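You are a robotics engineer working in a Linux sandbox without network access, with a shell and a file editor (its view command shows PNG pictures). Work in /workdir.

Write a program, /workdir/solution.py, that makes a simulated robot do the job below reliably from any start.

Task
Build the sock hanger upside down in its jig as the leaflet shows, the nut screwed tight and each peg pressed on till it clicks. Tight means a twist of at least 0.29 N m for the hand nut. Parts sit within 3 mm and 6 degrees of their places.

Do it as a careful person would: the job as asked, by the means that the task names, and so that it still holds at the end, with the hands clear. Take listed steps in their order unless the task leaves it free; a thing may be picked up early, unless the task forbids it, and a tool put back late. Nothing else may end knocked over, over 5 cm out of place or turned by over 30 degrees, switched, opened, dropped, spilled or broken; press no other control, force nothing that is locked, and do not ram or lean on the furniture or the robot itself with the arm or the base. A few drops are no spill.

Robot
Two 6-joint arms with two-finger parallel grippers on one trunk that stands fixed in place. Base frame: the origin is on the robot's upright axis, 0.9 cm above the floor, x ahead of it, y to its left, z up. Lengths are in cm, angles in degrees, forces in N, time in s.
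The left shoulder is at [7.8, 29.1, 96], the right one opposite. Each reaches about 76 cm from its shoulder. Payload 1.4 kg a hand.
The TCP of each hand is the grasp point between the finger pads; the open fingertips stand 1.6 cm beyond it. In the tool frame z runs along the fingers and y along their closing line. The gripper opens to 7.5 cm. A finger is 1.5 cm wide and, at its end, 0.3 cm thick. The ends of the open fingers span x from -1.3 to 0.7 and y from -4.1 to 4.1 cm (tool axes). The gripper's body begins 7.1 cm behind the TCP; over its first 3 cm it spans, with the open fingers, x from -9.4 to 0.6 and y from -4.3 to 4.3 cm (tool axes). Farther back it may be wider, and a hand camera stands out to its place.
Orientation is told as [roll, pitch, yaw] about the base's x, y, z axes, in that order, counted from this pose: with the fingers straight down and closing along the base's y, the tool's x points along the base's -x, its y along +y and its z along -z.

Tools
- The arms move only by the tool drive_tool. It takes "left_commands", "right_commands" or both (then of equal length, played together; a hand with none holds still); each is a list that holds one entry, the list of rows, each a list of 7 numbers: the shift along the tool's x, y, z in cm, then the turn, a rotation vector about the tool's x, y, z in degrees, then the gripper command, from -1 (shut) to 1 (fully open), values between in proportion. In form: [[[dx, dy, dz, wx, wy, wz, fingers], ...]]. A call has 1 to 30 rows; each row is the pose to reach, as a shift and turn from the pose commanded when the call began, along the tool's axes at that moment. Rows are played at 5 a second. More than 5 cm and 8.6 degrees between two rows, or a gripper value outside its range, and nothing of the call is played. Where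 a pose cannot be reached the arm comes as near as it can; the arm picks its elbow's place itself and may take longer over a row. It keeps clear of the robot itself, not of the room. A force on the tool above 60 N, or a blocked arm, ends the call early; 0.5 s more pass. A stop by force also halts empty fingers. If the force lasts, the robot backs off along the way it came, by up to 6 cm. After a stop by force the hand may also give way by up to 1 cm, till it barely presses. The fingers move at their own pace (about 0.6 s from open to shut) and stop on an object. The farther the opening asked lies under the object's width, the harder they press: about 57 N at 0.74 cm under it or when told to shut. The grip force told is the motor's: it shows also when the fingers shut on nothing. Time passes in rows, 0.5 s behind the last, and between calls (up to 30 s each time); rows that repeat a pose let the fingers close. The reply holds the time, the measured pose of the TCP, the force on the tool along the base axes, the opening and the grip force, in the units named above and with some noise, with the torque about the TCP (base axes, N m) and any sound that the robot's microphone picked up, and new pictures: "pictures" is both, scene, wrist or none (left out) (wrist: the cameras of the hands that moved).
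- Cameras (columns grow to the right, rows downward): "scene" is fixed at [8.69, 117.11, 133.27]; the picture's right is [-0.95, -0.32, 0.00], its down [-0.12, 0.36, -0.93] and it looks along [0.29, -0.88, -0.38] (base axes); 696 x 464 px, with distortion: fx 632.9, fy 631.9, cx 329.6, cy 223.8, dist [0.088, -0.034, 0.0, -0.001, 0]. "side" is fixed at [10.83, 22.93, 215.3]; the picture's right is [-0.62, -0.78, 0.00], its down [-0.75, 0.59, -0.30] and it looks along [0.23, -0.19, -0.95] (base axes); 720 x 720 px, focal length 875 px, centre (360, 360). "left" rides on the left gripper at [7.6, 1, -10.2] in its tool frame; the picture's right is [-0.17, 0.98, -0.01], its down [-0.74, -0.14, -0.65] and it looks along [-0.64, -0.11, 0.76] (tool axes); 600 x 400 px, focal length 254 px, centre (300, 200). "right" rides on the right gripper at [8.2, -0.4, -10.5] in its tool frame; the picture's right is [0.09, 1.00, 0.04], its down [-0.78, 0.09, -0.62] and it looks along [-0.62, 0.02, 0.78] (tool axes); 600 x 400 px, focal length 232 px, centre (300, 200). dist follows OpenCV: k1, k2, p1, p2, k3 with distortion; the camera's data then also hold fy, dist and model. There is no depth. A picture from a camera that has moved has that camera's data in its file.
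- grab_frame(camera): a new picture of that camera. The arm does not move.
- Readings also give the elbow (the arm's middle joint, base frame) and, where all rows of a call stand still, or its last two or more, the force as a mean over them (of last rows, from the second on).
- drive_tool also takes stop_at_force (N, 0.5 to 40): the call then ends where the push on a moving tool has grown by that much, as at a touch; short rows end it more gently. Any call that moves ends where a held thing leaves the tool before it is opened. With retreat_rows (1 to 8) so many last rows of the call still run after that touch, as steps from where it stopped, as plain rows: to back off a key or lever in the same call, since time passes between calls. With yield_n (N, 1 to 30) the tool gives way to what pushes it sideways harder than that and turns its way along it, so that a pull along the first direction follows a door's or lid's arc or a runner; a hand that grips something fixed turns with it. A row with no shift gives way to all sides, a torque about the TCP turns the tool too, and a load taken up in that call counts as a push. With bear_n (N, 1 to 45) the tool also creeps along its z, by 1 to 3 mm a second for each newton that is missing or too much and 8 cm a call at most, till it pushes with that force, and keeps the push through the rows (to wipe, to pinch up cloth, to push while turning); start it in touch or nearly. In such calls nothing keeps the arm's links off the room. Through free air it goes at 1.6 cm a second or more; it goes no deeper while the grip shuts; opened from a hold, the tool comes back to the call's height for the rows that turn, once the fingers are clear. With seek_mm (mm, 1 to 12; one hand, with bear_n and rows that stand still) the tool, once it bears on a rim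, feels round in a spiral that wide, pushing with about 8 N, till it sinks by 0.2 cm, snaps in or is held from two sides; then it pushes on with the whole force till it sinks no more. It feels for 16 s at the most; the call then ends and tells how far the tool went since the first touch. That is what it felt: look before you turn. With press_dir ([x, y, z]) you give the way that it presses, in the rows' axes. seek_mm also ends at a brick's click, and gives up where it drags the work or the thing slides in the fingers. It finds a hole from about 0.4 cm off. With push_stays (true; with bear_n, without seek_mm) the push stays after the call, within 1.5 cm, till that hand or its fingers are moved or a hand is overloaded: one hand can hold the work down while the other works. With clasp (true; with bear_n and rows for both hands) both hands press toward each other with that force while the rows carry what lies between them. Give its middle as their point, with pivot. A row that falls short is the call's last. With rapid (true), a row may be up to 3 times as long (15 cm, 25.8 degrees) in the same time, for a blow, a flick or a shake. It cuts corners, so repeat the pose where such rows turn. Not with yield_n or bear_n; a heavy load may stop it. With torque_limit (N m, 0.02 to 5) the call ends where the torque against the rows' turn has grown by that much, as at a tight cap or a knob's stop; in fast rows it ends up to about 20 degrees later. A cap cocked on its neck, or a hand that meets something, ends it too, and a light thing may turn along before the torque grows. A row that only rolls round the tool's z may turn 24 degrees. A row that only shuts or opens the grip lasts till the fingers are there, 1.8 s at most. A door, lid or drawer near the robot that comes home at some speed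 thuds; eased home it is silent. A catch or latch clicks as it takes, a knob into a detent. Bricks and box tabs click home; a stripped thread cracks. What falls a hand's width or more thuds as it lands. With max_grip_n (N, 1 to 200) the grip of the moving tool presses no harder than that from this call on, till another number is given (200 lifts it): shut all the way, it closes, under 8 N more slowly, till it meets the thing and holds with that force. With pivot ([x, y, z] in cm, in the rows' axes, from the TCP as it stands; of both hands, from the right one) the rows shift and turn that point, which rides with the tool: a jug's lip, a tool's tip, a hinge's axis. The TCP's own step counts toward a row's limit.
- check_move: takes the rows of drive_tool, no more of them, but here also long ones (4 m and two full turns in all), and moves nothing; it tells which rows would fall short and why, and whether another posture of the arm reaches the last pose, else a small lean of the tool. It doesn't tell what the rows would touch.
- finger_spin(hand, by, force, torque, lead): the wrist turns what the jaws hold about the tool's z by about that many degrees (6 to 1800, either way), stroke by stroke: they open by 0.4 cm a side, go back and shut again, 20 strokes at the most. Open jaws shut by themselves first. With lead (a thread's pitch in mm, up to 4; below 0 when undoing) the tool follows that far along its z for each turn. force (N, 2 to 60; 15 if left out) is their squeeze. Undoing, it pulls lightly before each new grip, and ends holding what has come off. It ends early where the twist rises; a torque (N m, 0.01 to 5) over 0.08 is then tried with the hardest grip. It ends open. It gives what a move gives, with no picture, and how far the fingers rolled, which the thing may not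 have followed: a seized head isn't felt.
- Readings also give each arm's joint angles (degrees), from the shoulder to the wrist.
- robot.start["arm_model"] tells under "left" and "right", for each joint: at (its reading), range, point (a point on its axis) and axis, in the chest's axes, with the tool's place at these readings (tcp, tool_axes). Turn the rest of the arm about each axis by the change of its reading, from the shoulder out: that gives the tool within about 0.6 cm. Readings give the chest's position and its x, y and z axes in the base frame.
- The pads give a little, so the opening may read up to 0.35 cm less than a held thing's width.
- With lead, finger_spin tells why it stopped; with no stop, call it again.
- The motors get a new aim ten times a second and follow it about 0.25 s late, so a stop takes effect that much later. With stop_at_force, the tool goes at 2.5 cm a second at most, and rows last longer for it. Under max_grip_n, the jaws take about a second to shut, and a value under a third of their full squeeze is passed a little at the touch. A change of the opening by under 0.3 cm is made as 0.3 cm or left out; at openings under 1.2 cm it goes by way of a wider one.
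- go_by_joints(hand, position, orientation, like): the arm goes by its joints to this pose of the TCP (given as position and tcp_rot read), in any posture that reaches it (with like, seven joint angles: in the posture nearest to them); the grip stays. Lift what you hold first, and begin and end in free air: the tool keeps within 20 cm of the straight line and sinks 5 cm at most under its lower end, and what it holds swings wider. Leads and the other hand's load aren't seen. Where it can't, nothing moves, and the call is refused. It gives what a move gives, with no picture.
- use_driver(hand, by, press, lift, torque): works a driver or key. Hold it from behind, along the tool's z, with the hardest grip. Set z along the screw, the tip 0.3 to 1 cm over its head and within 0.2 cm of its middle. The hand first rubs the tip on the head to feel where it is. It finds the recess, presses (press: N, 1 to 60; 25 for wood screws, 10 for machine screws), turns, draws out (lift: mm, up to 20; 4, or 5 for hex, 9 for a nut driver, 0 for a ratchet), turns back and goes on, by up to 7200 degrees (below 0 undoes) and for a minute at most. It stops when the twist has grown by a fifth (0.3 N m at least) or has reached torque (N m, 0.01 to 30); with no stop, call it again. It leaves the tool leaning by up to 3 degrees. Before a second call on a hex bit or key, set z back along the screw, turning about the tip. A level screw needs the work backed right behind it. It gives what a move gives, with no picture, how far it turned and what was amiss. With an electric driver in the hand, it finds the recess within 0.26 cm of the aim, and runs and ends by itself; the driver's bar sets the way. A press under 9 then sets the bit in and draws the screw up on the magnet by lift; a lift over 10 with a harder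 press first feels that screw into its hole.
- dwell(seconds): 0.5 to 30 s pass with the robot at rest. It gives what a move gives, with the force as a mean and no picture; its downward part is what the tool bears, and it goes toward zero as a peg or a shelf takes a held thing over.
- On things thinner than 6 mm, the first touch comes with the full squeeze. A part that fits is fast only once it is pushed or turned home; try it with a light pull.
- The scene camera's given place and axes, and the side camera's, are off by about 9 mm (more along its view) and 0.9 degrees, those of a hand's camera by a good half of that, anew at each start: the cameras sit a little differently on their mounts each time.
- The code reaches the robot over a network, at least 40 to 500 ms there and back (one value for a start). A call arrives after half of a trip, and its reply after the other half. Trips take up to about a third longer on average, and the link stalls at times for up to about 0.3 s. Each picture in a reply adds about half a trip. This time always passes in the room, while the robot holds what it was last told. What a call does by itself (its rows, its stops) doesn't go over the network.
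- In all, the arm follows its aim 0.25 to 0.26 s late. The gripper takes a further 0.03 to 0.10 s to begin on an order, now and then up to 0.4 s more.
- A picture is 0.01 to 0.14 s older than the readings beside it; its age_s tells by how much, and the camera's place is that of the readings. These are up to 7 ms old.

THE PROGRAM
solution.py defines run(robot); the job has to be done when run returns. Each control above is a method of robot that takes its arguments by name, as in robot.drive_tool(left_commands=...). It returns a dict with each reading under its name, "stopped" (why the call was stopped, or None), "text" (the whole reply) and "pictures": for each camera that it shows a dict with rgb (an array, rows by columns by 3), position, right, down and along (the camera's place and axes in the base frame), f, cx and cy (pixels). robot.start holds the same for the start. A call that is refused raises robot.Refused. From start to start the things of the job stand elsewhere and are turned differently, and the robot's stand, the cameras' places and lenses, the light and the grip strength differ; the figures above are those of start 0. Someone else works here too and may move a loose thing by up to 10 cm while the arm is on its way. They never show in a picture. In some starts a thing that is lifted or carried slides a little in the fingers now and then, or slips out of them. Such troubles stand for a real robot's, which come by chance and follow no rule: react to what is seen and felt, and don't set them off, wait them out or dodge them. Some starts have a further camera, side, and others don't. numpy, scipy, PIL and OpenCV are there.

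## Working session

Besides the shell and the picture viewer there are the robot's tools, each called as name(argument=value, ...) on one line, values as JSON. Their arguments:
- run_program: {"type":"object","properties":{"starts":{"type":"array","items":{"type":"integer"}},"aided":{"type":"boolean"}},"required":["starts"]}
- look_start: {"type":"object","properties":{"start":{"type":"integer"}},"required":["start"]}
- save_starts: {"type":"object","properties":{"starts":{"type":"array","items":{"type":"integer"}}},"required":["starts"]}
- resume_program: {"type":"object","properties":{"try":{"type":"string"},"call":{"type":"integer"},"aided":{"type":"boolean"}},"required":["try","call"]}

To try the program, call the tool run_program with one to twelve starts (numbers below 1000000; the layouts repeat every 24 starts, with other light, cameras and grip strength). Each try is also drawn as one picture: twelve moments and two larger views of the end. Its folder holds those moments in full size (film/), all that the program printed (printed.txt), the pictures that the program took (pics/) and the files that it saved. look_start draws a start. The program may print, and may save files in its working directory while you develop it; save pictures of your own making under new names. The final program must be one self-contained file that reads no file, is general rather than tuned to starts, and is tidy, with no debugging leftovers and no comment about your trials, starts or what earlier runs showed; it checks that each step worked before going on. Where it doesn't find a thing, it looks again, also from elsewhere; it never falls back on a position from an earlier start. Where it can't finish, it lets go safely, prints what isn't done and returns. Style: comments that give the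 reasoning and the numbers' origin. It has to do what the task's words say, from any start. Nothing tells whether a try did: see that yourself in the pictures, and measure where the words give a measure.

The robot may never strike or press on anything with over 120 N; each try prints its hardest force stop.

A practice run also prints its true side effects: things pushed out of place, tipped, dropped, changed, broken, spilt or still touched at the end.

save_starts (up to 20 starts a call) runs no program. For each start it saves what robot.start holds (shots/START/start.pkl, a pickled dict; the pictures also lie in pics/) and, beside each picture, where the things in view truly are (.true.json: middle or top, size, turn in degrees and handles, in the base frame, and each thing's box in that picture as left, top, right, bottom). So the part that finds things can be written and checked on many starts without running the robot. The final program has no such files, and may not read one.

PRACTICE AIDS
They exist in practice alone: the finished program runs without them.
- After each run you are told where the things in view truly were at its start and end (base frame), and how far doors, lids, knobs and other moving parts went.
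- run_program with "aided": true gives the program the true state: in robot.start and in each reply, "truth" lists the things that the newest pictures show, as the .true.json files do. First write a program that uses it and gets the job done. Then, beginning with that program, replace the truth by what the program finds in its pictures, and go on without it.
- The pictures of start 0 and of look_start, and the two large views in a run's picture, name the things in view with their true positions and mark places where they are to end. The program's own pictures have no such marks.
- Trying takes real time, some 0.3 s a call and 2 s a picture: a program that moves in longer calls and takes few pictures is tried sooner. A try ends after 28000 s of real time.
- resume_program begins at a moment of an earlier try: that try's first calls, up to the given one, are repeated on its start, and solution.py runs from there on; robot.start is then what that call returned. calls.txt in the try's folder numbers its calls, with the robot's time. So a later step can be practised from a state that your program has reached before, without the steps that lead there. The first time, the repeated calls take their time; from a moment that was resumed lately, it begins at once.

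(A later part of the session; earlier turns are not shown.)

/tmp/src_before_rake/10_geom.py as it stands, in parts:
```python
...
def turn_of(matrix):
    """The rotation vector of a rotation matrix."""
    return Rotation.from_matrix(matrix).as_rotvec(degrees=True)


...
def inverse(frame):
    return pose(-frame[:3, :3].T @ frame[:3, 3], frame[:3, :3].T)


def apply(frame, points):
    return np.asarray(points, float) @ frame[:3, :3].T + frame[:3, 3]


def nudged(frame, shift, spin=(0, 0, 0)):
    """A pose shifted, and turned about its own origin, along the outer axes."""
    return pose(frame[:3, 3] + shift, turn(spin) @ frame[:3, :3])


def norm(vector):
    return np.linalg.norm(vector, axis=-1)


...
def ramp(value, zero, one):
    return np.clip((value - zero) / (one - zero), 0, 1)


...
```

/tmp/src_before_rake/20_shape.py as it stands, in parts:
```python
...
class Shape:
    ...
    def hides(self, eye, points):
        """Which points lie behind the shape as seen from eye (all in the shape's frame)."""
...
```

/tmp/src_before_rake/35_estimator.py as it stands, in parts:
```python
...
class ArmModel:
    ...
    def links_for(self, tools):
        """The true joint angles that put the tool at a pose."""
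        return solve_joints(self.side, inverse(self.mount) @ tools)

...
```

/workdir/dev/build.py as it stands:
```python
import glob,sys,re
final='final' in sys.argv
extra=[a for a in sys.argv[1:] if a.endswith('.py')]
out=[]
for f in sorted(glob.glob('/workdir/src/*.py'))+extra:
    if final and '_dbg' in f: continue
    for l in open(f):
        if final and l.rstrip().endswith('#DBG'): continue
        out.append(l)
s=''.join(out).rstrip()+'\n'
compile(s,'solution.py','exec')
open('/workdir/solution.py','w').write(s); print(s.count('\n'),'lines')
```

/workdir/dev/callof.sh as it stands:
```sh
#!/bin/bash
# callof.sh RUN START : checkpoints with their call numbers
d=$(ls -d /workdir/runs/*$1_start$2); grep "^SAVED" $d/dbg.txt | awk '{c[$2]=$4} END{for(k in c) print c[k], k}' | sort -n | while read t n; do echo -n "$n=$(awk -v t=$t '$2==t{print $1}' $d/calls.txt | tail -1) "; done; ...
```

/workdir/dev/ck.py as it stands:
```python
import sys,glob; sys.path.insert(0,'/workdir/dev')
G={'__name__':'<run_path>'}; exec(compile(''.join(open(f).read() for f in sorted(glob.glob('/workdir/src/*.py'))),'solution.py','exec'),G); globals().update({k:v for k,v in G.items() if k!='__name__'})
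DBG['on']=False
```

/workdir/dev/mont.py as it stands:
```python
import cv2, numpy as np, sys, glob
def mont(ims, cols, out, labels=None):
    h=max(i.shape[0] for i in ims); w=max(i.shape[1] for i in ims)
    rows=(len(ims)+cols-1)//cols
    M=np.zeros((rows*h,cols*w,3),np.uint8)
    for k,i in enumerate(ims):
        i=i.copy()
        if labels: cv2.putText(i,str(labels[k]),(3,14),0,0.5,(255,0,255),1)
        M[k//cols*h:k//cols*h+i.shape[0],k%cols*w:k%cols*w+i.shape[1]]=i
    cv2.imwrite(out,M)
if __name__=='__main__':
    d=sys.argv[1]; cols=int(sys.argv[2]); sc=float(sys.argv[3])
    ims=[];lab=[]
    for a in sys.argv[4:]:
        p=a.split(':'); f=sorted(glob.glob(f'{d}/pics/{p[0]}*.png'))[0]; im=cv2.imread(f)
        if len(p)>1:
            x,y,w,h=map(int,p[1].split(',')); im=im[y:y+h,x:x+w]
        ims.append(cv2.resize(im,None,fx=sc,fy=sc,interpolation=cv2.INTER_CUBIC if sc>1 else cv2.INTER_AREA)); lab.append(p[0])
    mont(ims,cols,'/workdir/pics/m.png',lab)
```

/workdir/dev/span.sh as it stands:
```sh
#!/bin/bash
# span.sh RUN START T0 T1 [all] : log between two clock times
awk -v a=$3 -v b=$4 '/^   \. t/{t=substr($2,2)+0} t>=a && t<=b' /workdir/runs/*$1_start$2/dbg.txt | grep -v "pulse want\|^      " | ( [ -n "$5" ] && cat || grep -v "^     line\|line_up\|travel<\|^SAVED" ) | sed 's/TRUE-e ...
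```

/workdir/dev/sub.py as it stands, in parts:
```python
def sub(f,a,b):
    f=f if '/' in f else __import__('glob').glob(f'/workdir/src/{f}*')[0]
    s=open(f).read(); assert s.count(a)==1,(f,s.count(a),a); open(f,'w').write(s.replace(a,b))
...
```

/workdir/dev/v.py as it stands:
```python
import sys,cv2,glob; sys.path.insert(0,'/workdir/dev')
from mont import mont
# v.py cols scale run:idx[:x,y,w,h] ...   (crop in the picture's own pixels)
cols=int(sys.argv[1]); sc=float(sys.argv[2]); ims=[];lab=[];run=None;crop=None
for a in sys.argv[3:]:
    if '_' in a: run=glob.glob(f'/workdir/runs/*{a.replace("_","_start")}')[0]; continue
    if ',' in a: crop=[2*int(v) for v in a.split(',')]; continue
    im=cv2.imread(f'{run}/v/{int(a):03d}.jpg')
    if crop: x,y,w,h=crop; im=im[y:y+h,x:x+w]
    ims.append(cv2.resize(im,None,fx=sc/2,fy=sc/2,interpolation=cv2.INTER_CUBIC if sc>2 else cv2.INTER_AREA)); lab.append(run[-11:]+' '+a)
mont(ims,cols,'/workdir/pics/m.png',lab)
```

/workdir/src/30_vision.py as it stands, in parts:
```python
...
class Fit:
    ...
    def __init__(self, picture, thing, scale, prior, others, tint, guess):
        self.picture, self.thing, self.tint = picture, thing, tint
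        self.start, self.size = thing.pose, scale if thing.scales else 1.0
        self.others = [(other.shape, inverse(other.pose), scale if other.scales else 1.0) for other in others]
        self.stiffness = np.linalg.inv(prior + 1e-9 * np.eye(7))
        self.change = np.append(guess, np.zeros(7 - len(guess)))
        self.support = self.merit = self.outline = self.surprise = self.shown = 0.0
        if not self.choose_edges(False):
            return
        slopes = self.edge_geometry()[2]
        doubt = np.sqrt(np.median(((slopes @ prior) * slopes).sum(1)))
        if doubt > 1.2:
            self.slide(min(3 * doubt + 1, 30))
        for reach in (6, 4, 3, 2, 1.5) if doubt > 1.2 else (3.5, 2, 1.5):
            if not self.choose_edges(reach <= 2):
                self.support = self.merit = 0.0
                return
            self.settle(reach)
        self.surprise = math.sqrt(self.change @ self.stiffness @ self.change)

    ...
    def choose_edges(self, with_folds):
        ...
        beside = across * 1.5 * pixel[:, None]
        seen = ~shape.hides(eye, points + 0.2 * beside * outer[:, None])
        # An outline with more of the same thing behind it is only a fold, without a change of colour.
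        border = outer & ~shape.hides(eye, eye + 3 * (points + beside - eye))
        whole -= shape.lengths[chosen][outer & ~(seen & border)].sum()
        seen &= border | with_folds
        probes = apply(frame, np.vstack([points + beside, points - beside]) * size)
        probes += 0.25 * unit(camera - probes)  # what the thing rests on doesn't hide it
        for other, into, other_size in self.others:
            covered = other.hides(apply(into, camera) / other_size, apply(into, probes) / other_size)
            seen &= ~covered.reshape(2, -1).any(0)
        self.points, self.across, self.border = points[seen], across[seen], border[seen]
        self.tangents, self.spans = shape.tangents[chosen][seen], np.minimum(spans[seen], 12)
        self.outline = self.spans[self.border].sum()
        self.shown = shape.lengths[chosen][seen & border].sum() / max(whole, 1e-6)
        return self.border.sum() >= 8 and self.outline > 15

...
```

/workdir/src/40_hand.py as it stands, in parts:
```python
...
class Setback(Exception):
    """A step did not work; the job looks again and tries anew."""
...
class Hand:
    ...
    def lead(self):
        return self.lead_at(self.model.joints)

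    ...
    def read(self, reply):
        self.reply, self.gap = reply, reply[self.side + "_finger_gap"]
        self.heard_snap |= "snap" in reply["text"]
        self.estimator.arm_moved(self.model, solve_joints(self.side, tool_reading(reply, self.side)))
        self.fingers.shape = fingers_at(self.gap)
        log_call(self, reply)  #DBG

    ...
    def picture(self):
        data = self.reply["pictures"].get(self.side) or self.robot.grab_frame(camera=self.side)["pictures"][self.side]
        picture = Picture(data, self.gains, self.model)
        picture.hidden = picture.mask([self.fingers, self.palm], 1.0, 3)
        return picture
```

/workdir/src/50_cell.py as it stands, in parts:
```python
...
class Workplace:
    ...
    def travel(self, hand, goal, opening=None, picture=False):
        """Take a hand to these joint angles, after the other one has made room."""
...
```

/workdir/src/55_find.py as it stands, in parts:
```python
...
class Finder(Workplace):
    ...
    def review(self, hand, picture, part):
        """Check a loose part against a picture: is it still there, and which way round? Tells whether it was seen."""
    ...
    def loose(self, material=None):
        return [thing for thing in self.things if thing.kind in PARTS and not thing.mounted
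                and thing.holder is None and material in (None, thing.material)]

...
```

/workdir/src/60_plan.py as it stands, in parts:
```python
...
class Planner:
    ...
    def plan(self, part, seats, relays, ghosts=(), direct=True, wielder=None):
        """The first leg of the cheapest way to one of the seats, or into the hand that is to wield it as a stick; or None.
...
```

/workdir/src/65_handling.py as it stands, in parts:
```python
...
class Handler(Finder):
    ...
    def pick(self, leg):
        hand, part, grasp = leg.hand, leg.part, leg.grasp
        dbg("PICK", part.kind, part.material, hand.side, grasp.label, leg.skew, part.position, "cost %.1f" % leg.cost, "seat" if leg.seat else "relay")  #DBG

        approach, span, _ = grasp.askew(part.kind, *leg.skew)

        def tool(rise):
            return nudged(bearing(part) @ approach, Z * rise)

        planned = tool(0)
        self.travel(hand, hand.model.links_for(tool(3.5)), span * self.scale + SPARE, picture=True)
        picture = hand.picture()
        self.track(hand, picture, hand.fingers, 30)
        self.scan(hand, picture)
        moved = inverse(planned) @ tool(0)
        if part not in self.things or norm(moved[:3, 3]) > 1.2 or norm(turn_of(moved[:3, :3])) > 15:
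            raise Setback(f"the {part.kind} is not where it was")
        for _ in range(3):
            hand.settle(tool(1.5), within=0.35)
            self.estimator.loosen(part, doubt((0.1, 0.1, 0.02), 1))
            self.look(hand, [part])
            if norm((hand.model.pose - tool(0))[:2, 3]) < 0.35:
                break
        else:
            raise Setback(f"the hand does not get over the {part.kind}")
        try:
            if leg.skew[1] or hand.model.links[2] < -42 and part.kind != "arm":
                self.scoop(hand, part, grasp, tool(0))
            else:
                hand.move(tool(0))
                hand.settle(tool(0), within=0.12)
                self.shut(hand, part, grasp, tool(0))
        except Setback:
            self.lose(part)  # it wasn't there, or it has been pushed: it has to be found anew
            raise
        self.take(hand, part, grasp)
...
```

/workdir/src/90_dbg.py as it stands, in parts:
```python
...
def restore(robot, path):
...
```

```bash
cd /workdir; cat dev/sub.py; cat dev/resume.py; cat > /tmp/e1.py <<'EOF'
exec(open('/workdir/dev/sub.py').read())
sub('30','''        self.others = [(other.shape, inverse(other.pose), scale if other.scales else 1.0) for other in others]
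''','''        self.others = [(other, inverse(other.pose), scale if other.scales else 1.0) for other in others]
''')
sub('30','''        for other, into, other_size in self.others:
            covered = other.hides(apply(into, camera) / other_size, apply(into, probes) / other_size)
''','''        beyond = (probes - camera) * np.append(border, 0 * border)[:, None]  # nor does an outline show in front of a twin
        for other, into, other_size in self.others:
            twin = (other.kind, other.material) == (self.thing.kind, self.thing.material)
            covered = other.shape.hides(apply(into, camera) / other_size, apply(into, probes + twin * beyond) / other_size)
''')
sub('30','''        beyond = (probes - camera) * np.append(border, 0 * border)[:, None]  # nor does an outline show in front of a twin
''','''        beyond = (probes - camera) * np.append(border, 0 * border)[:, None]  # an outline doesn't show in front of a twin
''')
sub('65','''        planned = tool(0)
        self.travel(''','''        def expect(planned):
            moved = inverse(planned) @ tool(0)
            if part not in self.things or norm(moved[:3, 3]) > 1.2 or norm(turn_of(moved[:3, :3])) > 15:
                raise Setback(f"the {part.kind} is not where it was")

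        planned = tool(0)
        self.travel(''')
sub('65','''        moved = inverse(planned) @ tool(0)
        if part not in self.things or norm(moved[:3, 3]) > 1.2 or norm(turn_of(moved[:3, :3])) > 15:
            raise Setback(f"the {part.kind} is not where it was")
        for _ in range(3):
            hand.settle''','''        for _ in range(3):
            expect(planned)
            hand.settle''')
sub('65','''< 0.35:
                break
        else:
            raise Setback(f"the hand does not get over''','''< 0.35:
                break
            if part.kind == "arm":  # its sides fit anywhere along its length, and then either way round
                self.review(hand, hand.picture(), part)
        else:
            raise Setback(f"the hand does not get over''')
EOF
python /tmp/e1.py; sed -n 22,62p src/65_handling.py; dev/callof.sh 045 39 | head -20
```

```text
def sub(f,a,b):
    f=f if '/' in f else __import__('glob').glob(f'/workdir/src/{f}*')[0]
    s=open(f).read(); assert s.count(a)==1,(f,s.count(a),a); open(f,'w').write(s.replace(a,b))
def between(f,a,b,new):
    f=f if '/' in f else __import__('glob').glob(f'/workdir/src/{f}*')[0]
    s=open(f).read(); assert s.count(a)==1,(f,s.count(a),a); i=s.index(a); j=s.index(b,i+1) if b else len(s); open(f,'w').write(s[:i]+new+s[j:])


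def run(robot):
    import glob, re
    for f in sorted(glob.glob('/workdir/runs/*/dbg.txt'))[::-1]:
        names = [m.group(1) for m in re.finditer(r'SAVED (\S+) clock (\S+)', open(f).read()) if abs(float(m.group(2)) - robot.start['clock']) < 0.051]
        if names:
            job, *_ = restore(robot, f.replace('dbg.txt', names[-1] + '.pkl'))
            if norm(np.subtract(job.hands[0].reply['left_position'], robot.start['left_position'])) < 1.5 and norm(np.subtract(job.hands[1].reply['right_position'], robot.start['right_position'])) < 1.5: break
    else:
        raise SystemExit('no checkpoint')
    dbg('RESUME', f, names)
    try:
        if not job.seats: job.persist(job.make_ready)
        for m in KIT:
            job.persist(job.fill, m)
            if m == globals().get('UNTIL'): return
        job.persist(job.withdraw)
    finally:
        flush_pic()

    def pick(self, leg):
        hand, part, grasp = leg.hand, leg.part, leg.grasp
        dbg("PICK", part.kind, part.material, hand.side, grasp.label, leg.skew, part.position, "cost %.1f" % leg.cost, "seat" if leg.seat else "relay")  #DBG

        approach, span, _ = grasp.askew(part.kind, *leg.skew)

        def tool(rise):
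            return nudged(bearing(part) @ approach, Z * rise)

        def expect(planned):
            moved = inverse(planned) @ tool(0)
            if part not in self.things or norm(moved[:3, 3]) > 1.2 or norm(turn_of(moved[:3, :3])) > 15:
                raise Setback(f"the {part.kind} is not where it was")

        planned = tool(0)
        self.travel(hand, hand.model.links_for(tool(3.5)), span * self.scale + SPARE, picture=True)
        picture = hand.picture()
        self.track(hand, picture, hand.fingers, 30)
        self.scan(hand, picture)
        for _ in range(3):
            expect(planned)
            hand.settle(tool(1.5), within=0.35)
            self.estimator.loosen(part, doubt((0.1, 0.1, 0.02), 1))
            self.look(hand, [part])
            if norm((hand.model.pose - tool(0))[:2, 3]) < 0.35:
                break
            if part.kind == "arm":  # its sides fit anywhere along its length, and then either way round
                self.review(hand, hand.picture(), part)
        else:
            raise Setback(f"the hand does not get over the {part.kind}")
        try:
            if leg.skew[1] or hand.model.links[2] < -42 and part.kind != "arm":
                self.scoop(hand, part, grasp, tool(0))
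            else:
                hand.move(tool(0))
                hand.settle(tool(0), within=0.12)
                self.shut(hand, part, grasp, tool(0))
        except Setback:
            self.lose(part)  # it wasn't there, or it has been pushed: it has to be found anew
            raise
stock=73 teal1.0=126 teal2.0=462 teal3.0=492 teal4.0=519 orange1.0=537 dark0.5=551 dark1.0=787 yellow0.5=820 yellow1.0=841 yellow1.5=872 yellow2.0=892 yellow2.5=926 yellow3.0=950 yellow4.0=977 blue0.5=1011 blue1.0=1032 blue1.5=1062 blue2.0=1081 blue2.5=1110 blue3.0=1129 
```

```bash
cd /workdir; python dev/brief.py 045 39 | tail -8; dev/span.sh 045 39 1885 1925 all | head -40; python dev/v.py 2 1 045_39 486 487 488 489
```

```text
1915 v487 !there is no spot for the peg
1917 v487 !there is no spot for the peg
1920 v487 !there is no spot for the peg
1922 v487 !there is no spot for the peg
1924 v487 !there is no spot for the peg
1926 v487 !there is no spot for the peg
1928 v487 !there is no spot for the peg
1931 v487 !there is no spot for the peg
 . t1885.2 r move<press_home [44.98 -21.33 90.65] lag [-0.2 -1.9 -1.5 2. 0.1 -0.1] F [-0.2, 0.1, -4.8] gap 4.12 
SAVED blue3.0 clock 1885.2
PICK peg blue right (2.85, -0.47, 0, -12) (-30, 0) [40.58 -57.66 74.75] cost 8.4 seat
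 . t1890.0 r travel<pick [45.91 -57.8 94.32] lag [-0.1 3.4 -5.1 3.3 1.6 1.2] F [-12.3, 11.8, -5.3] gap 4.52 
 . t1892.9 r travel<pick [40.87 -60.28 79.19] lag [0.4 3.4 -3.2 1. 0.1 0.5] F [1.8, -1.5, 3.6] gap 4.52 
 . t1894.4 r move<settle [41.32 -60.05 77.5 ] lag [0.3 2.8 -3.1 0.1 1.1 1. ] F [-7.0, 8.7, 2.2] gap 4.52 
 . t1896.0 r scoop<pick [41.01 -60.07 75.62] lag [-0.2 3.7 -0.9 -1.4 -2. 0.5] F [-7.1, 9.6, 7.9] gap 4.52 
 scoop err [-0.27 0.09 -0.3 ]
 . t1897.1 r grip<scoop<pick [41.18 -60.21 75.58] lag [-0.2 3.6 -0.8 -1. -2.3 0.5] F [-4.9, 7.8, 7.0] gap 3.54 
 . t1898.2 r grip<scoop<pick [41.18 -60.22 75.57] lag [-0.2 3.7 -0.9 -0.9 -2.3 0.4] F [-5.9, 7.7, 7.7] gap 2.38 
 scoop err [-0.1 -0.06 -0.35]
 at grasp err [0. 0. 0.] T [-0.44 -0.72 0.2 ] tilt 93/91 foot [73.9, 75.8]
 . t1899.5 r grip<shut<scoop [41.17 -60.27 75.57] lag [-0.1 3.6 -0.8 -0.9 -2.3 0.4] F [-5.7, 7.3, 7.3] gap 1.01 
 . t1901.0 r move<pick [41.25 -60.02 79.31] lag [0.1 -0.8 -3.4 2.9 -0.8 0.1] F [-1.5, 0.9, -3.5] gap 1.01 
 lifted gap 1.01 T [-0.62 -0.75 -0.06] tilt 92/93 foot [77.5, 79.3]
 . t1906.7 r travel<landings [30.91 -34.91 97.24] lag [-0. -1.5 1.4 -4.7 -2.5 -1.7] F [2.5, 4.6, 0.5] gap 1.01 
 . t1908.3 r travel<landings [31.12 -34.92 87.83] lag [-0.8 0.1 2.6 -8.6 0.1 -6.2] F [-1.1, 1.3, 4.9] gap 1.01 
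SETBACK the right arm was held up
 . t1909.4 r relax<recover<persist [31.01 -34.93 87.73] lag [-0.2 -0.3 0.2 -2.1 0. -2.7] F [-4.2, -6.0, 2.8] gap 1.01 
 . t1910.9 r move<recover [30.81 -35.04 91.11] lag [-0.6 -2.4 0.4 -2.8 0.1 -4. ] F [1.2, -0.3, -4.9] gap 1.01 
SETBACK there is no spot for the peg
 . t1911.9 r relax<recover<persist [30.65 -35.06 90.93] lag [-0.3 -0.7 0. -1.8 -0.1 -2.5] F [-3.4, -5.0, 1.4] gap 1.01 
 . t1913.4 r move<recover [30.37 -35.23 93.86] lag [-0.6 -2.5 -0. -2.2 0.1 -3.5] F [1.1, 0.0, -4.6] gap 1.01 
SETBACK there is no spot for the peg
 . t1914.5 r relax<recover<persist [30.16 -35.29 93.74] lag [-0.3 -0.7 0.1 -2.2 -0. -2.8] F [-2.8, -6.5, 0.3] gap 1.01 
 . t1915.6 r move<recover [29.83 -35.42 94.01] lag [-0.2 -1.4 -0.7 -0.9 -0. -2.5] F [-1.0, -2.6, -3.7] gap 1.01 
SETBACK there is no spot for the peg
 . t1916.6 r relax<recover<persist [29.79 -35.45 94. ] lag [-0.1 -0.1 -0.3 -0.3 0. -0.7] F [-0.8, -3.9, -0.7] gap 1.01 
 . t1917.7 r move<recover [29.78 -35.45 94. ] lag [-0.1 0. -0.2 -0.1 -0. -0.4] F [-0.5, -3.4, 0.4] gap 1.01 
SETBACK there is no spot for the peg
 . t1918.9 r relax<recover<persist [29.49 -35.58 93.88] lag [-0.2 -1. 0.3 -3.2 0. -3.8] F [-3.0, -5.9, 0.0] gap 1.01 
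 . t1920.0 r move<recover [29.22 -35.67 94.43] lag [-0.2 -1.1 0.1 -2.6 -0. -3.9] F [-2.7, -7.2, -0.6] gap 1.01 
SETBACK there is no spot for the peg
 . t1921.0 r relax<recover<persist [29.06 -35.73 94.37] lag [-0.2 -0.3 -0.2 -1.1 -0. -1.5] F [-3.4, -6.0, -0.3] gap 1.01 
 . t1922.1 r move<recover [28.96 -35.78 94.26] lag [-0.1 -0.5 -0.2 -1.3 0.1 -2.1] F [-1.1, -5.6, 1.1] gap 1.01 
SETBACK there is no spot for the peg
 . t1923.3 r relax<recover<persist [28.79 -35.87 94.19] lag [-0.1 -0.3 -0.2 -1.2 -0.1 -1.9] F [-2.5, -6.2, 0.3] gap 1.01 
 . t1924.4 r move<recover [28.68 -35.94 94.16] lag [0. -0.2 -0.2 -1.1 -0. -1.6] F [-2.6, -5.9, 0.1] gap 1.01 
SETBACK there is no spot for the peg[ WARN:0@0.016] global loadsave.cpp:275 findDecoder imread_('/workdir/runs/045_start39/v/487.jpg'): can't open/read file: check file path/integrity
Traceback (most recent call last):
  File "/workdir/dev/v.py", line 10, in <module>
    ims.append(cv2.resize(im,None,fx=sc/2,fy=sc/2,interpolation=cv2.INTER_CUBIC if sc>2 else cv2.INTER_AREA)); lab.append(run[-11:]+' '+a)
               ~~~~~~~~~~^^^^^^^^^^^^^^^^^^^^^^^^^^^^^^^^^^^^^^^^^^^^^^^^^^^^^^^^^^^^^^^^^^^^^^^^^^^^^^^^^^^
cv2.error: OpenCV(4.12.0) /io/opencv/modules/imgproc/src/resize.cpp:4208: error: (-215:Assertion failed) !ssize.empty() in function 'resize'
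```

```bash
cd /workdir; ls runs/045_start39 runs/045_start39/film | head -70; tail -12 runs/045_start39/calls.txt | cut -c1-250
```

```text
runs/045_start39:
blue0.5.pkl
blue1.0.pkl
blue1.5.pkl
blue2.0.pkl
blue2.5.pkl
blue3.0.pkl
calls.txt
dark0.5.pkl
dark1.0.pkl
dbg.txt
film
film.png
lead.txt
orange1.0.pkl
pics
printed.txt
solution.py
stock.pkl
teal1.0.pkl
teal2.0.pkl
teal3.0.pkl
teal4.0.pkl
v
yellow0.5.pkl
yellow1.0.pkl
yellow1.5.pkl
yellow2.0.pkl
yellow2.5.pkl
yellow3.0.pkl
yellow4.0.pkl

runs/045_start39/film:
00_0s.png
01_58s.png
02_116s.png
03_195s.png
04_309s.png
05_471s.png
06_647s.png
07_847s.png
08_1044s.png
09_1288s.png
10_1585s.png
11_1931s.png
1149 1918.9 s drive_tool
1150 1920.0 s drive_tool
1151 1921.0 s drive_tool
1152 1922.1 s drive_tool
1153 1923.3 s drive_tool
1154 1924.4 s drive_tool
1155 1925.5 s drive_tool
1156 1926.6 s drive_tool
1157 1927.6 s drive_tool
1158 1928.7 s drive_tool
1159 1929.9 s drive_tool
1160 1931.0 s drive_tool
```

View /workdir/runs/045_start39/film/11_1931s.png

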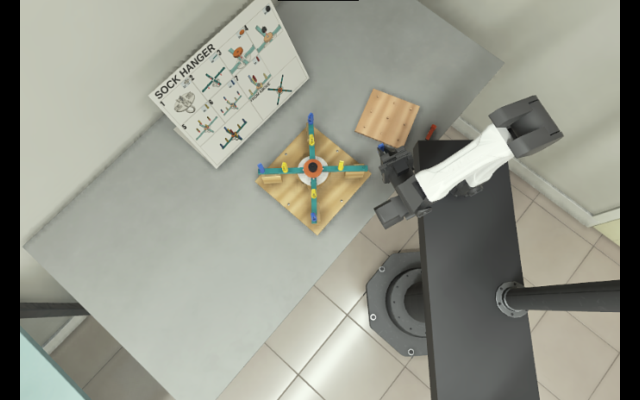

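```bash
cd /workdir; cat src/10_geom.py | sed -n 60,144p; cat src/60_plan.py
```

```text
def cross_matrix(v):
    return np.array([[0, -v[2], v[1]], [v[2], 0, -v[0]], [-v[1], v[0], 0]])


def heading(vector):
    return math.atan2(vector[1], vector[0]) / RAD


def angle_between(a, b):
    return math.acos(np.clip(unit(a) @ unit(b), -1, 1)) / RAD


def swing(a, b):
    """The smallest rotation vector that lays direction a on direction b."""
    return unit(np.cross(a, b)) * angle_between(a, b)


def ramp(value, zero, one):
    return np.clip((value - zero) / (one - zero), 0, 1)


# ---------------------------------------------------------------------------
# The arms' kinematics. The link lengths are those of robot.start["arm_model"].
# Joints are counted alike for both arms: all zero with the upper arm upright
# and the forearm and the fingers pointing ahead.
# ---------------------------------------------------------------------------

MOUNT = {"left": np.array([6.0, 30.0, 96.0]), "right": np.array([6.0, -30.0, 96.0])}
SHOULDER, UPPER_ARM, FOREARM, WRIST = 2.0, 26.4, np.array([24.5, 0.0, 6.0]), 7.4
MAX_SPAN = 51.2  # from the shoulder to the wrist's first joint
WRIST_TO_TCP = np.array([4.4, 0.0, 16.63])
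TOOL_AT_ZERO = np.array([[0, 0, 1.0], [0, 1, 0], [-1, 0, 0]])
JOINT_MIN = np.array([-140.0, -88, -64, -88, -88, -118])  # the elbow's is 12 degrees short of straight
JOINT_MAX = np.array([140.0, 118, 85, 88, 88, 118])


def chain(side, joints):
    """The TCP's pose, and a point on and the direction of each joint's axis."""
    yaw = turn(Z * joints[0])
    shoulder = MOUNT[side] + yaw[:, 0] * SHOULDER
    link = yaw @ turn(Y * joints[1])
    elbow = shoulder + link[:, 2] * UPPER_ARM
    link = link @ turn(Y * joints[2])
    cuff = elbow + link @ FOREARM
    pitch = link @ turn(Y * joints[3])
    wrist = cuff + pitch[:, 0] * WRIST
    link = pitch @ turn(Z * joints[4])
    tool = link @ turn(X * joints[5]) @ TOOL_AT_ZERO
    points = np.array([MOUNT[side], shoulder, elbow, cuff, wrist, wrist])
    axes = np.array([Z, yaw[:, 1], yaw[:, 1], yaw[:, 1], pitch[:, 2], link[:, 0]])
    return pose(wrist + tool @ WRIST_TO_TCP, tool), points, axes


def jacobian(side, joints, point):
    """Shift of a point that rides with the tool, and the tool's turn, per degree of each joint."""
    _, points, axes = chain(side, joints)
    return np.vstack([np.cross(axes, point - points).T * RAD, axes.T])


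def solve_joints(side, tools):
    """Closed-form inverse kinematics, elbow up, for one pose or many. Out of reach, it falls short."""
    axes = tools[..., :3, :3]
    x, y, z = np.moveaxis(tools[..., :3, 3] - axes @ WRIST_TO_TCP - MOUNT[side], -1, 0)
    yaw = np.arctan2(y, x)
    first, second, third = np.moveaxis(axes @ TOOL_AT_ZERO.T, (-2, -1), (0, 1))
    ahead, aside = np.cos(yaw) * first + np.sin(yaw) * second, np.cos(yaw) * second - np.sin(yaw) * first
    pitch = np.arctan2(-third[0], ahead[0])
    out, up = np.hypot(x, y) - SHOULDER - WRIST * np.cos(pitch), z + WRIST * np.sin(pitch)
    upper, fore, span = UPPER_ARM, norm(FOREARM), np.minimum(np.hypot(out, up), MAX_SPAN)
    shoulder = np.arctan2(out, up) - np.arccos(np.clip((upper**2 + span**2 - fore**2) / (2 * upper * span), -1, 1))
    elbow = np.arcsin(np.clip((upper**2 + fore**2 - span**2) / (2 * upper * fore), -1, 1)) + math.asin(FOREARM[2] / fore)
    return np.stack([yaw, shoulder, elbow, pitch - shoulder - elbow,
                     np.arcsin(np.clip(aside[0], -1, 1)), np.arctan2(-aside[2], aside[1])], -1) / RAD


def joint_room(joints):
    """How far the nearest joint is from its end; a nearly straight elbow, which steers badly, counts less."""
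    return np.minimum((joints - JOINT_MIN - (0, 0, 8, 0, 0, 0)) * (1, 1, 0.5, 1, 1, 1), JOINT_MAX - joints).min(-1)


def tool_axes(yaw, tilt):
    """Fingers closing level, leaning out by tilt (camera side down) toward the heading yaw."""
    return turn(Z * yaw) @ turn(-Y * tilt) @ DOWN


# ---------------------------------------------------------------------------
# Planning. The arms reach far only with the fingers leaning outward, and a
# lying peg has to end upright, so one grip often can't take a part to its
# seat. Then the part is laid on a free spot and gripped anew, by either hand.
# ---------------------------------------------------------------------------

PAD = np.array([(x, 0, z) for z in np.arange(-0.5, 1.6, 0.1) for x in np.arange(0.5, -0.7 + 0.845 * (z - 1.58), -0.1)])
PAD_LENGTH = 2.6  # of a finger, level, as far as it comes down beside a part
SPARE = 1.3  # the fingers open this much wider than a part
# A lying peg's level frame (x toward its jaws, z up) in its own, where x is the side that is up.
LYING = pose(axes=np.array([Z, -Y, X]).T)
ALL_ROUND = range(0, 360, 15)
# How the fingers may come down askew on a part: turned about the upright, and leaning sideways.
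SKEWS = {kind: list(itertools.product(yaws, leans)) for kind, yaws, leans in (
    ("arm", range(-40, 41, 20), [0]), ("peg", range(-50, 51, 10), (-15, 0, 15)), ("disc", ALL_ROUND, [0]), ("nut", ALL_ROUND, [0]))}


class Grasp:
    """A tool pose in a part's frame, with the pads' patch between two heights centred on x.

    The pads turn the part till their closing line has only those of the part's axes in it that square names.
    """

    def __init__(self, x, low, high, yaw, tilt, width, cost, final=True, square=(1, 1, 0), frame=np.eye(4)):
        axes = tool_axes(yaw, tilt)
        pad = PAD @ axes.T
        lift = low - pad[:, 2].min() + 0.08
        middle = pad[pad[:, 2] + lift < high].mean(0)
        self.pinch, self.from_pinch = frame @ pose(X * x), pose((-middle[0], -middle[1], lift), axes)
        self.tool = self.pinch @ self.from_pinch
        self.yaw, self.tilt, self.width, self.final, self.square = yaw, tilt, width, final, square
        self.cost = cost + 0.4 * ((tilt - 10) / 40)**2
        self.label = (x, low, yaw, tilt)  #DBG

    def askew(self, kind, yaw, lean):
        """For fingers that come down askew: the tool's pose, the part's width between them, and the added cost.

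        A long part swings round as they shut. Of leaning fingers, the lower one is to stand on the floor.
        """
        span, cost = self.width, 0.0
        if kind in ("arm", "peg") and (yaw or lean):
            span = (span + PAD_LENGTH * math.sin(abs(yaw) * RAD)) / math.cos(yaw * RAD)
            cost = (abs(yaw) / 12)**1.6 * (1 + (kind == "arm")) + abs(lean) / 4 if self.yaw % 180 == 0 else math.inf
        lift = max((span + SPARE + 0.6) / 2 * math.sin(abs(lean) * RAD) - 0.35, 0)
        return self.pinch @ pose(Z * lift, turn(Z * yaw) @ turn(X * lean)) @ self.from_pinch, span, cost


def grasps_for(kind):
    tilts = (-32, -24, -12, 0, 12, 24, 34, 44)
    if kind == "arm":
        body = [Grasp(x, 0.22, ARM_HEIGHT, yaw, tilt, 2 * ARM_HALF_WIDTH, cost + 0.3 * (yaw != 0), abs(x) < 3, Y)
                for x, cost in ((-2.4, 0), (0.6, 0.7), (-4.2, 1.5), (3.6, 1.5)) for yaw in (0, 180) for tilt in tilts]
        return body + [Grasp(ARM_STUDS["yellow"], ARM_HEIGHT + 0.15, ARM_HEIGHT + STUD_HEIGHT, yaw, tilt, 2 * STUD_RADIUS, 6, False)
                       for yaw in (-120, -90, -60, 60, 90, 120) for tilt in (20, 32, 44)]
    if kind == "peg":
        across = [Grasp(x, low, 0.6, yaw, tilt, 2 * PEG_RADIUS, cost, low < -0.3 and x > 2.5, frame=LYING)
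                  for x, low, cost in ((2.85, -0.47, 0), (3.7, -0.42, 1.0), (0.8, -0.55, 2.0), (2.6, 0.15, 6.0))
                  for yaw in (0, 180) for tilt in tilts + (-38, 48)]
        return across + [Grasp(PEG_LENGTH / 2, -0.32, 0.4, yaw + off, tilt, PEG_LENGTH, 3 + abs(off) / 5, False, (1, 1, 1), LYING)
                         for yaw in (90, -90) for off in (0, -15, 15) for tilt in (-20, 0, 20, 34, 44)]
    width, high = (2 * DISC_RADIUS, DISC_HEIGHT) if kind == "disc" else (2 * NUT_RADIUS, 1.3)
    return [Grasp(0, 0.2 if kind == "disc" else 0.3, high, 0, tilt, width, 0) for tilt in tilts]


GRASPS = {kind: grasps_for(kind) for kind in PARTS}
# Held by its end so, an arm stands out ahead on the camera's side, and hangs upright from a tool that leans far out.
STICK_GRASPS = [grasp for grasp in GRASPS["arm"] if not grasp.final and grasp.tilt < -20 and inverse(grasp.tool)[0, 3] > 0]


@functools.lru_cache
def approaches(kind):
    """The tool poses, widths and costs of Grasp.askew, as tables by skew and grasp."""
    table = [[grasp.askew(kind, *skew) for grasp in GRASPS[kind]] for skew in SKEWS[kind]]
    return [np.array([[entry[k] for entry in row] for row in table]) for k in range(3)]


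def bearing(part):
    """The frame that a loose part's grasps refer to: its own, but a peg's roll is left out."""
    if part.kind != "peg":
        return part.pose
    along = part.pose[:3, 2]
    level = unit(np.cross(along, Z))
    return pose(part.position, np.array([np.cross(level, along), level, along]).T)


# One carry: a hand grips a part and takes it to the tool pose end: on a seat, on the table if seat is None, and
# nowhere if end is None too. Of the cost of the part's whole way, risk is the share of this first grip.
Leg = collections.namedtuple("Leg", "cost risk hand part grasp skew end seat")


class Seat:
    """A part's place on the thing that carries it."""

    def __init__(self, base, frame):
        self.base, self.frame, self.part = base, frame, None
        self.fast = self.tried = False  # whether the part is home for good, and whether that has been tried

    def pose(self, scale):
        return self.base.pose @ pose(self.frame[:3, 3] * scale, self.frame[:3, :3])


class Planner:
    REGRIP = 4.0  # the cost of laying a part down on the way

    def __init__(self, place):
        self.place = place
        self.mistrust = collections.Counter()  # added costs of what has failed lately
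        self.shunned = []  # places where a part did not get down to the table

    def free_table(self, things):
        """A map, in centimetres with the robot in its middle, of the room to these things and the known ground's rim."""
        free = np.zeros((240, 240), np.uint8)
        cv2.fillConvexPoly(free, cv2.convexHull(np.int32(self.place.ground + 120.5)), 1)
        free = cv2.dilate(free, np.ones((3, 3), np.uint8))
        for x, y, _ in self.shunned:
            cv2.circle(free, (int(x + 120.5), int(y + 120.5)), 4, 0, cv2.FILLED)
        for thing in things:
            for corners in thing.shape.corners:
                cv2.fillConvexPoly(free, cv2.convexHull(np.int32(apply(thing.pose, corners * self.place.scale)[:, :2] + 120.5)), 0)
        return cv2.distanceTransform(free, cv2.DIST_L2, 5).T

    def spots(self, part):
        """Poses on the bare table, with their costs."""
        place = self.place
        free = self.free_table(thing for thing in place.things if thing is not part)
        rest = {"peg": turn(Y * 3) @ LYING[:3, :3].T}.get(part.kind, np.eye(3))
        grid = np.array(list(itertools.product(range(20, 70, 4), range(-68, 69, 4))))
        frames, costs = [], []
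        for yaw in range(0, 360, 30):
            axes = turn(Z * yaw) @ rest
            points = CLOUDS[part.kind] * place.scale @ axes.T
            origins = grid - points[:, :2].mean(0)
            cells = np.int32(origins[:, None] + points[:, :2] + 120.5)
            for origin, room in zip(origins, free[cells[..., 0], cells[..., 1]].min(1)):
                if room > 1.9:
                    frames.append(pose((*origin, place.table - points[:, 2].min()), axes))
                    costs.append(4 / min(room, 7))
        return frames, costs

    def cost_of(self, hand, tool, gaps, obstacles, load=None):
        """The cost of coming down on a pose from above with the first gap between the fingers, and of the others there."""
        worst = 0.0
        for rise, gap in [(0, gap) for gap in gaps] + [(1.5, gaps[0]), (3.5, gaps[0])]:
            links = hand.model.links_for(nudged(tool, Z * rise))
            if joint_room(hand.model.joints_for(links)) < 2:
                return math.inf
            worst = max(worst, self.place.cost_at(hand, links, min(gap, hand.OPEN), obstacles, load))
            if worst >= CLASH:
                return math.inf
        return worst

    def spot_for(self, hand):
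        """A pose of the tool that lays the held part on the table: flat, or else with the fingers as in a usual grip."""
        place, part = self.place, hand.held
        frames, spot_costs = self.spots(part)
        flat = inverse(part.frame)
        if part.kind == "peg":  # any side of it may be up
            flat = pose(axes=turn(-Z * heading(-flat[:3, 2]))) @ flat
        tools = place.grounded(hand, np.vstack([np.reshape(frames, (-1, 4, 4)) @ grip for grip in (flat, GRASPS[part.kind][4].tool)]))
        room = joint_room(hand.model.links_for(tools))
        costs = np.add.outer((0, 20), spot_costs).ravel() + 6 / np.clip(room, 2, 25) + norm(tools[:, :3, 3] - part.position) / 40
        least, best = math.inf, None
        for index in np.argsort(costs):
            if costs[index] < least and room[index] > 2:
                total = costs[index] + self.cost_of(hand, nudged(tools[index], Z * 0.3), [hand.gap + SPARE], place.obstacles(hand))
                if total < least:
                    least, best = total, tools[index]
        if best is None:
            raise Setback(f"there is no spot for the {part.kind}")
        return best

    def roofed(self, part, ghosts):
        """Whether a part would catch on the hanger if it were lifted straight up."""
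        place = self.place
        above = place.cloud(part) * (1, 1, 0) + Z * place.hub.position[2]
        return any(thing.shape.distances(apply(inverse(thing.pose), above) / place.scale, 1).min() < 0.3
                   for thing in (*place.things, *ghosts) if thing.mounted)

    def plan(self, part, seats, relays, ghosts=(), direct=True, wielder=None):
        """The first leg of the cheapest way to one of the seats, or into the hand that is to wield it as a stick; or None.

        Costs start as reach alone; the costly check for room is made only for what lies on the best way so far.
        """
        place, kind = self.place, part.kind
        grasps, skews = GRASPS[kind], SKEWS[kind]
        grips = list(itertools.product(place.hands, grasps))
        lying = nudged(bearing(part), Z * max(place.table - place.cloud(part)[:, 2].min(), 0))  # whatever the estimate's error
        goals = [(seat, seat.pose(place.scale) @ pose(axes=turn(Z * yaw))) for seat in seats for yaw in ((0,) if kind == "arm" else ALL_ROUND)]
        goals = goals or [(None, lying)]
        spots, spot_costs = self.spots(part) if relays else ([], [])
        # One row for each skew at the start, then for each goal, then for each spot; one column for each grip.
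        starts, spans, tolls = approaches(kind)
        ends = np.array([frame for _, frame in goals] + spots)[:, None] @ np.array([grasp.tool for grasp in grasps])
        tools = np.concatenate([lying @ starts, ends])
        is_start, is_goal, is_spot = np.split(np.arange(len(tools)), (len(skews), len(skews) + len(goals)))
        links = np.concatenate([hand.model.links_for(tools) for hand in place.hands], 1)
        room = joint_room(links)
        costs = np.where(room < 2, np.inf, 6 / np.clip(room, 2, 25) + 1.5 * ramp(np.abs(links[..., 4]), 45, 80))
        costs += [(grasp.cost + self.mistrust[hand, grasp.yaw, grasp.tilt]) / 2 for hand, grasp in grips]
        costs[is_start] += np.tile(tolls, 2) + 10 * self.roofed(part, ghosts)
        costs[is_goal] += [0 if grasp.final else np.inf for _, grasp in grips]
        costs[is_spot] += np.reshape(spot_costs, (-1, 1))
        unchecked, haste = np.ones(costs.shape, bool), 0.5
        if wielder:
            costs[is_goal] = [0 if hand is wielder and grasp in STICK_GRASPS else np.inf for hand, grasp in grips]
            unchecked[is_goal] = False
        for _ in range(2500):
            # The longer the search, the more it favours what it has checked already.
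            way = self.cheapest(costs + unchecked * haste, is_start, is_goal, is_spot, direct)
            if way is None:
                return None
            fresh = [step for step in way if unchecked[step]]
            if not fresh:
                (start, grip), (end, _) = way[:2]
                hand, grasp = grips[grip]
                total = sum(costs[step] for step in way) + self.REGRIP * (len(way) / 2 - 1)
                seat = goals[end - len(skews)][0] if len(way) == 2 else None
                tool = None if wielder and len(way) == 2 else tools[end, grip % len(grasps)]
                return Leg(total, costs[start, grip], hand, part, grasp, skews[start], tool, seat)
            for row, grip in fresh:
                hand, grasp = grips[grip]
                span = spans[row, grip % len(grasps)] if row in is_start else grasp.width
                obstacles = place.obstacles(hand, part) + ([] if row in is_goal else list(ghosts))
                gaps = span * place.scale + SPARE, grasp.width * place.scale
                costs[row, grip] += self.cost_of(hand, tools[row, grip % len(grasps)], gaps, obstacles)
                unchecked[row, grip] = False
                if costs[row, grip] == math.inf:
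                    break
            else:
                haste += 0.05
        return None

    def cheapest(self, costs, starts, goals, spots, direct):
        """The cheapest chain of (row, grip) pairs from a start to a goal, with up to three regrips."""
        grips = np.arange(costs.shape[1])
        first, last = starts[costs[starts].argmin(0)], goals[costs[goals].argmin(0)]
        to_go, stages, best, way = costs[last, grips], [], math.inf, None
        for regrips in range(4 if len(spots) else 1):
            if regrips:
                onward = costs[spots] + to_go
                via = costs[spots] + onward.min(1)[:, None] + self.REGRIP
                to_go = via.min(0)
                stages.insert(0, (via.argmin(0), onward.argmin(1)))
            totals = costs[first, grips] + to_go
            if totals.min() < best and (regrips or direct):
                best, grip = totals.min(), totals.argmin()
                way = [(first[grip], grip)]
                for spot_of, grip_of in stages:
                    spot = spot_of[grip]
                    way += [(spots[spot], grip), (spots[spot], grip_of[spot])]
                    grip = grip_of[spot]
                way.append((last[grip], grip))
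        return way
```

```bash
cd /workdir; python dev/build.py >/dev/null; cat > /tmp/t1.py <<'EOF'
exec(open('/workdir/dev/ck.py').read())
W,=restore(None,'runs/045_start39/blue3.0.pkl')
seat=[s for s in W.seats['blue'] if not s.part]
p=W.loose('blue')[0]
leg=W.planner.plan(p,seat,False)
print(leg.cost,leg.risk,leg.grasp.label,leg.skew)
for r in (0,1.5,3.5,7,12): print(r,leg.hand.model.links_for(nudged(leg.end,Z*r)).round(1))
EOF
python /tmp/t1.py; tail -5 runs/045_start39/lead.txt | cut -c1-300; sed -n 1,100p src/90_dbg.py
```

```text
8.383757692533688 6.394663749061668 (2.85, -0.47, 0, -12) (-30, 0)
0 [ 25.9   8.8  70.6 -12.  -77.1  65.2]
1.5 [ 25.8   3.6  69.7  -6.1 -77.1  65. ]
3.5 [ 25.8  -2.6  68.    1.5 -77.1  64.8]
7 [ 25.7 -11.3  64.   13.9 -77.   64.3]
12 [ 25.5 -19.3  56.2  29.1 -77.   63.7]
right 25.76 -8.86 53.85 49.23 -80.04 84.23 -0.12 -0.52 -0.18 -1.29 0.06 -2.1 0.02 0.35 0.06 0.71 -0.07 1.34 -0.0 -0.0 0.0 -0.01 0.0 -0.0
right 25.66 -8.5 53.9 51.0 -80.02 86.57 0.02 -0.16 -0.24 -1.09 -0.0 -1.64 -0.09 0.0 0.12 0.47 -0.02 0.71 0.0 -0.0 0.0 -0.01 0.0 0.0
right 25.88 -8.01 53.88 52.27 -80.05 88.55 -0.32 -0.53 -0.06 -1.35 0.03 -2.19 0.26 0.6 -0.16 1.52 -0.05 2.18 0.0 -0.0 0.0 -0.01 0.0 0.0
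right 25.96 -7.03 52.79 57.21 -80.05 92.6 -0.18 -1.61 -0.16 -1.86 -0.0 -3.3 0.14 0.34 -1.01 3.45 -0.02 2.29 -0.0 -0.24 -0.1 0.2 -0.0 -0.01
right 25.91 -6.55 52.8 58.63 -80.08 94.84 -0.05 -0.4 -0.1 -1.06 0.02 -1.87 -0.01 0.36 -0.1 0.78 -0.02 1.27 0.0 -0.0 0.0 -0.01 -0.0 0.0
def draw_fit(im, fit, k, org=(0, 0)):
    if not hasattr(fit, 'dbg'): return
    pixels, normals, misses, left, found, trust, hits = fit.dbg
    if len(pixels) != len(fit.border): return
    for p, n, m, l, h, b in zip(pixels, normals, misses, left, hits, fit.border):
        q = (p + n * (m - l) + .5 - org) * k - .5
        cv2.circle(im, (int(q[0] * 8), int(q[1] * 8)), 6 if k < 2.5 else 9, ((0, 255, 0) if b else (255, 255, 0)) if h else ((0, 0, 255) if b else (255, 0, 255)), -1, cv2.LINE_AA, 3)


def crop_fit(fit, size=400, more=()):
    pic = fit.picture
    px = fit.dbg[0] if hasattr(fit, 'dbg') else pic.project(fit.thing.position[None])[0]
    c = (px.min(0) + px.max(0)) / 2; r = max((px.max(0) - px.min(0)).max() / 2 + 8, 25)
    k = size / (2 * r); org = c - r + .5
    M = np.array([[k, 0, (.5 - org[0]) * k - .5], [0, k, (.5 - org[1]) * k - .5]])
    im = cv2.warpAffine(np.clip(pic.rgb[..., ::-1], 0, 255).astype(np.uint8), M, (size, size), flags=cv2.INTER_CUBIC)
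    for f in (fit, *more): draw_fit(im, f, k, org)
    return im




import os, pickle, time, sys
np.set_printoptions(precision=2, suppress=True, linewidth=250, legacy="1.25")
DBG = dict(calls=-2, pic=None, n=0, im=None, on=True, truth=None, clock=0., setbacks=0, most=14)


def dbg(*a):
    if DBG['on']: print(*a, file=open('dbg.txt', 'a'))


def log_call(hand, r):
    DBG['calls'] += 1; DBG['truth'] = r.get('truth'); DBG['clock'] = r['clock']
    ex = [l for l in r['text'].split('\n') if l.strip() and not l.startswith(('left_', 'right_', 'chest', 'clock', 'left joints allow', 'right joints allow', 'pictures', 'picture'))]
    f = sys._getframe(2); names = []
    while f and len(names) < 4: names.append(f.f_code.co_name); f = f.f_back
    if hasattr(hand, 'aim'):
        dbg('   .', 't%.1f' % r['clock'], hand.side[0], '<'.join(n for n in names if n not in ('play', 'follow')), hand.model.pose[:3, 3], 'lag', (hand.aim - hand.model.joints).round(1), 'F', r[hand.side + '_force'], 'gap', hand.gap, r['stopped'] or '', ex or '')


def flush_pic():
    if DBG['im'] is not None:
        os.makedirs('v', exist_ok=True); cv2.imwrite('v/%03d.jpg' % DBG['n'], DBG['im'], [cv2.IMWRITE_JPEG_QUALITY, 88])


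def log_fit(hand, picture, fit):
    if not DBG['on']: return
    if DBG['pic'] is not picture:
        flush_pic(); DBG['pic'] = picture; DBG['n'] += 1
        DBG['im'] = cv2.resize(np.clip(picture.rgb[..., ::-1], 0, 255).astype(np.uint8), None, fx=2, fy=2, interpolation=cv2.INTER_CUBIC)
    if fit is not None and fit.outline > 15:
        draw_fit(DBG['im'], fit, 2)
        dbg('      v%d' % DBG['n'], fit.thing.kind, fit.thing.material, 'sup %.2f out %.0f shown %.2f sur %.1f' % (fit.support, fit.outline, fit.shown, fit.surprise), fit.change)


NAMES = dict(arm='hanger arm', disc='clamp disc', nut='hand nut', peg='swivel peg', hub='hanger hub', board='pin board')
MIDS = dict(arm=1.02, disc=0.41, nut=1.27, peg=2.68, hub=-1.63, board=0.8)


def truth_of(thing, scale, frame=None):
    if not DBG['truth'] or thing.kind not in NAMES: return ''
    frame = thing.pose if frame is None else frame
    c = apply(frame, Z * MIDS[thing.kind] * scale)
    L = [t for t in DBG['truth'] if t['name'] == NAMES[thing.kind]]
    if not L: return ''
    t = min(L, key=lambda t: norm(t['centre'] - c))
    return 'TRUE-est %s tilt %s/%.0f yaw %s/%.0f foot %s' % (t['centre'] - c, t['tilt'], angle_between(frame[:3, 2], Z), t['yaw'], heading(frame[:3, 0]), t['foot_top_z'])


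def log_lead(hand, went, step):
    if DBG['on']: print(hand.side, *np.concatenate([hand.model.joints, hand.aim - hand.model.joints, went, step]).round(2), file=open('lead.txt', 'a'))


def checkpoint(W, name, *more):
    rb = W.hands[0].robot
    if not DBG['on']: return
    for h in W.hands: h.robot = None
    tr, W.troubles = W.troubles, None
    import types
    m = sys.modules.setdefault(Thing.__module__, types.ModuleType(Thing.__module__))
    for k, v in globals().items():
        if isinstance(v, type) and v.__module__ == Thing.__module__: setattr(m, k, v)
    pickle.dump((W, *more), open(name + '.pkl', 'wb')); dbg("SAVED", name, "clock", DBG["clock"])
    for h in W.hands: h.robot = rb
    W.troubles = tr


def restore(robot, path):
    import types
    m = sys.modules.setdefault(Thing.__module__, types.ModuleType(Thing.__module__))
    for k, v in globals().items():
        if isinstance(v, type) and v.__module__ == Thing.__module__: setattr(m, k, v)
    W, *more = pickle.load(open(path, 'rb'))
    for h in W.hands: h.robot = robot; h.__dict__.setdefault('heard_snap', False)
    W.troubles = (Setback, robot.Refused) if robot else (Setback,); W.planner = Raker(W); W.__dict__.setdefault('ready', set()); W.__dict__.setdefault('strokes_left', 50)
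    for m, seats in W.seats.items():
        for s in seats: s.__dict__.setdefault('fast', bool(s.part) and m in ('teal', 'orange')); s.__dict__.setdefault('tried', False)
    return (W, *more)
```

```bash
cd /workdir; cat > /tmp/e2.py <<'EOF'
exec(open('/workdir/dev/sub.py').read())
s=open('/workdir/src/60_plan.py').read()
if 'singular' not in s:
    sub('60','''        costs = np.where(room < 2, np.inf, 6 / np.clip(room, 2, 25) + 1.5 * ramp(np.abs(links[..., 4]), 45, 80))
''','''        costs = np.where(room < 2, np.inf, 6 / np.clip(room, 2, 25))
        costs += np.interp(np.abs(links[..., 4]), (45, 68, 78), (0, 1, 6))  # near 90 degrees the wrist is singular
''')
EOF
python /tmp/e2.py; grep -n "singular" src/60_plan.py; grep -n "twin \* beyond\|expect(planned)" src/*.py; python dev/build.py
python - <<'EOF'
import numpy as np,glob
A=[]
for f in glob.glob('/workdir/runs/04[345]*/lead.txt'):
    for l in open(f):
        A.append([float(x) for x in l.split()[1:]])
A=np.array(A); j5=np.abs(A[:,4]); lag=np.abs(A[:,[9,11]]).max(1)
for a,b in ((0,45),(45,60),(60,65),(65,70),(70,75),(75,78),(78,90)):
    m=(j5>=a)&(j5<b); print(a,b,m.sum(), np.percentile(lag[m],[50,90]).round(1) if m.any() else '')
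EOF
```

```text
199:        costs += np.interp(np.abs(links[..., 4]), (45, 68, 78), (0, 1, 6))  # near 90 degrees the wrist is singular
src/30_vision.py:182:            covered = other.shape.hides(apply(into, camera) / other_size, apply(into, probes + twin * beyond) / other_size)
src/65_handling.py:32:        def expect(planned):
src/65_handling.py:43:            expect(planned)
2797 lines
0 45 5491 [1.6 2.2]
45 60 168 [1.6 2.3]
60 65 10 [1.7 2.1]
65 70 13 [1.3 2.2]
70 75 5 [1.3 1.5]
75 78 2 [2.  2.3]
78 90 16 [2.5 3.9]
```

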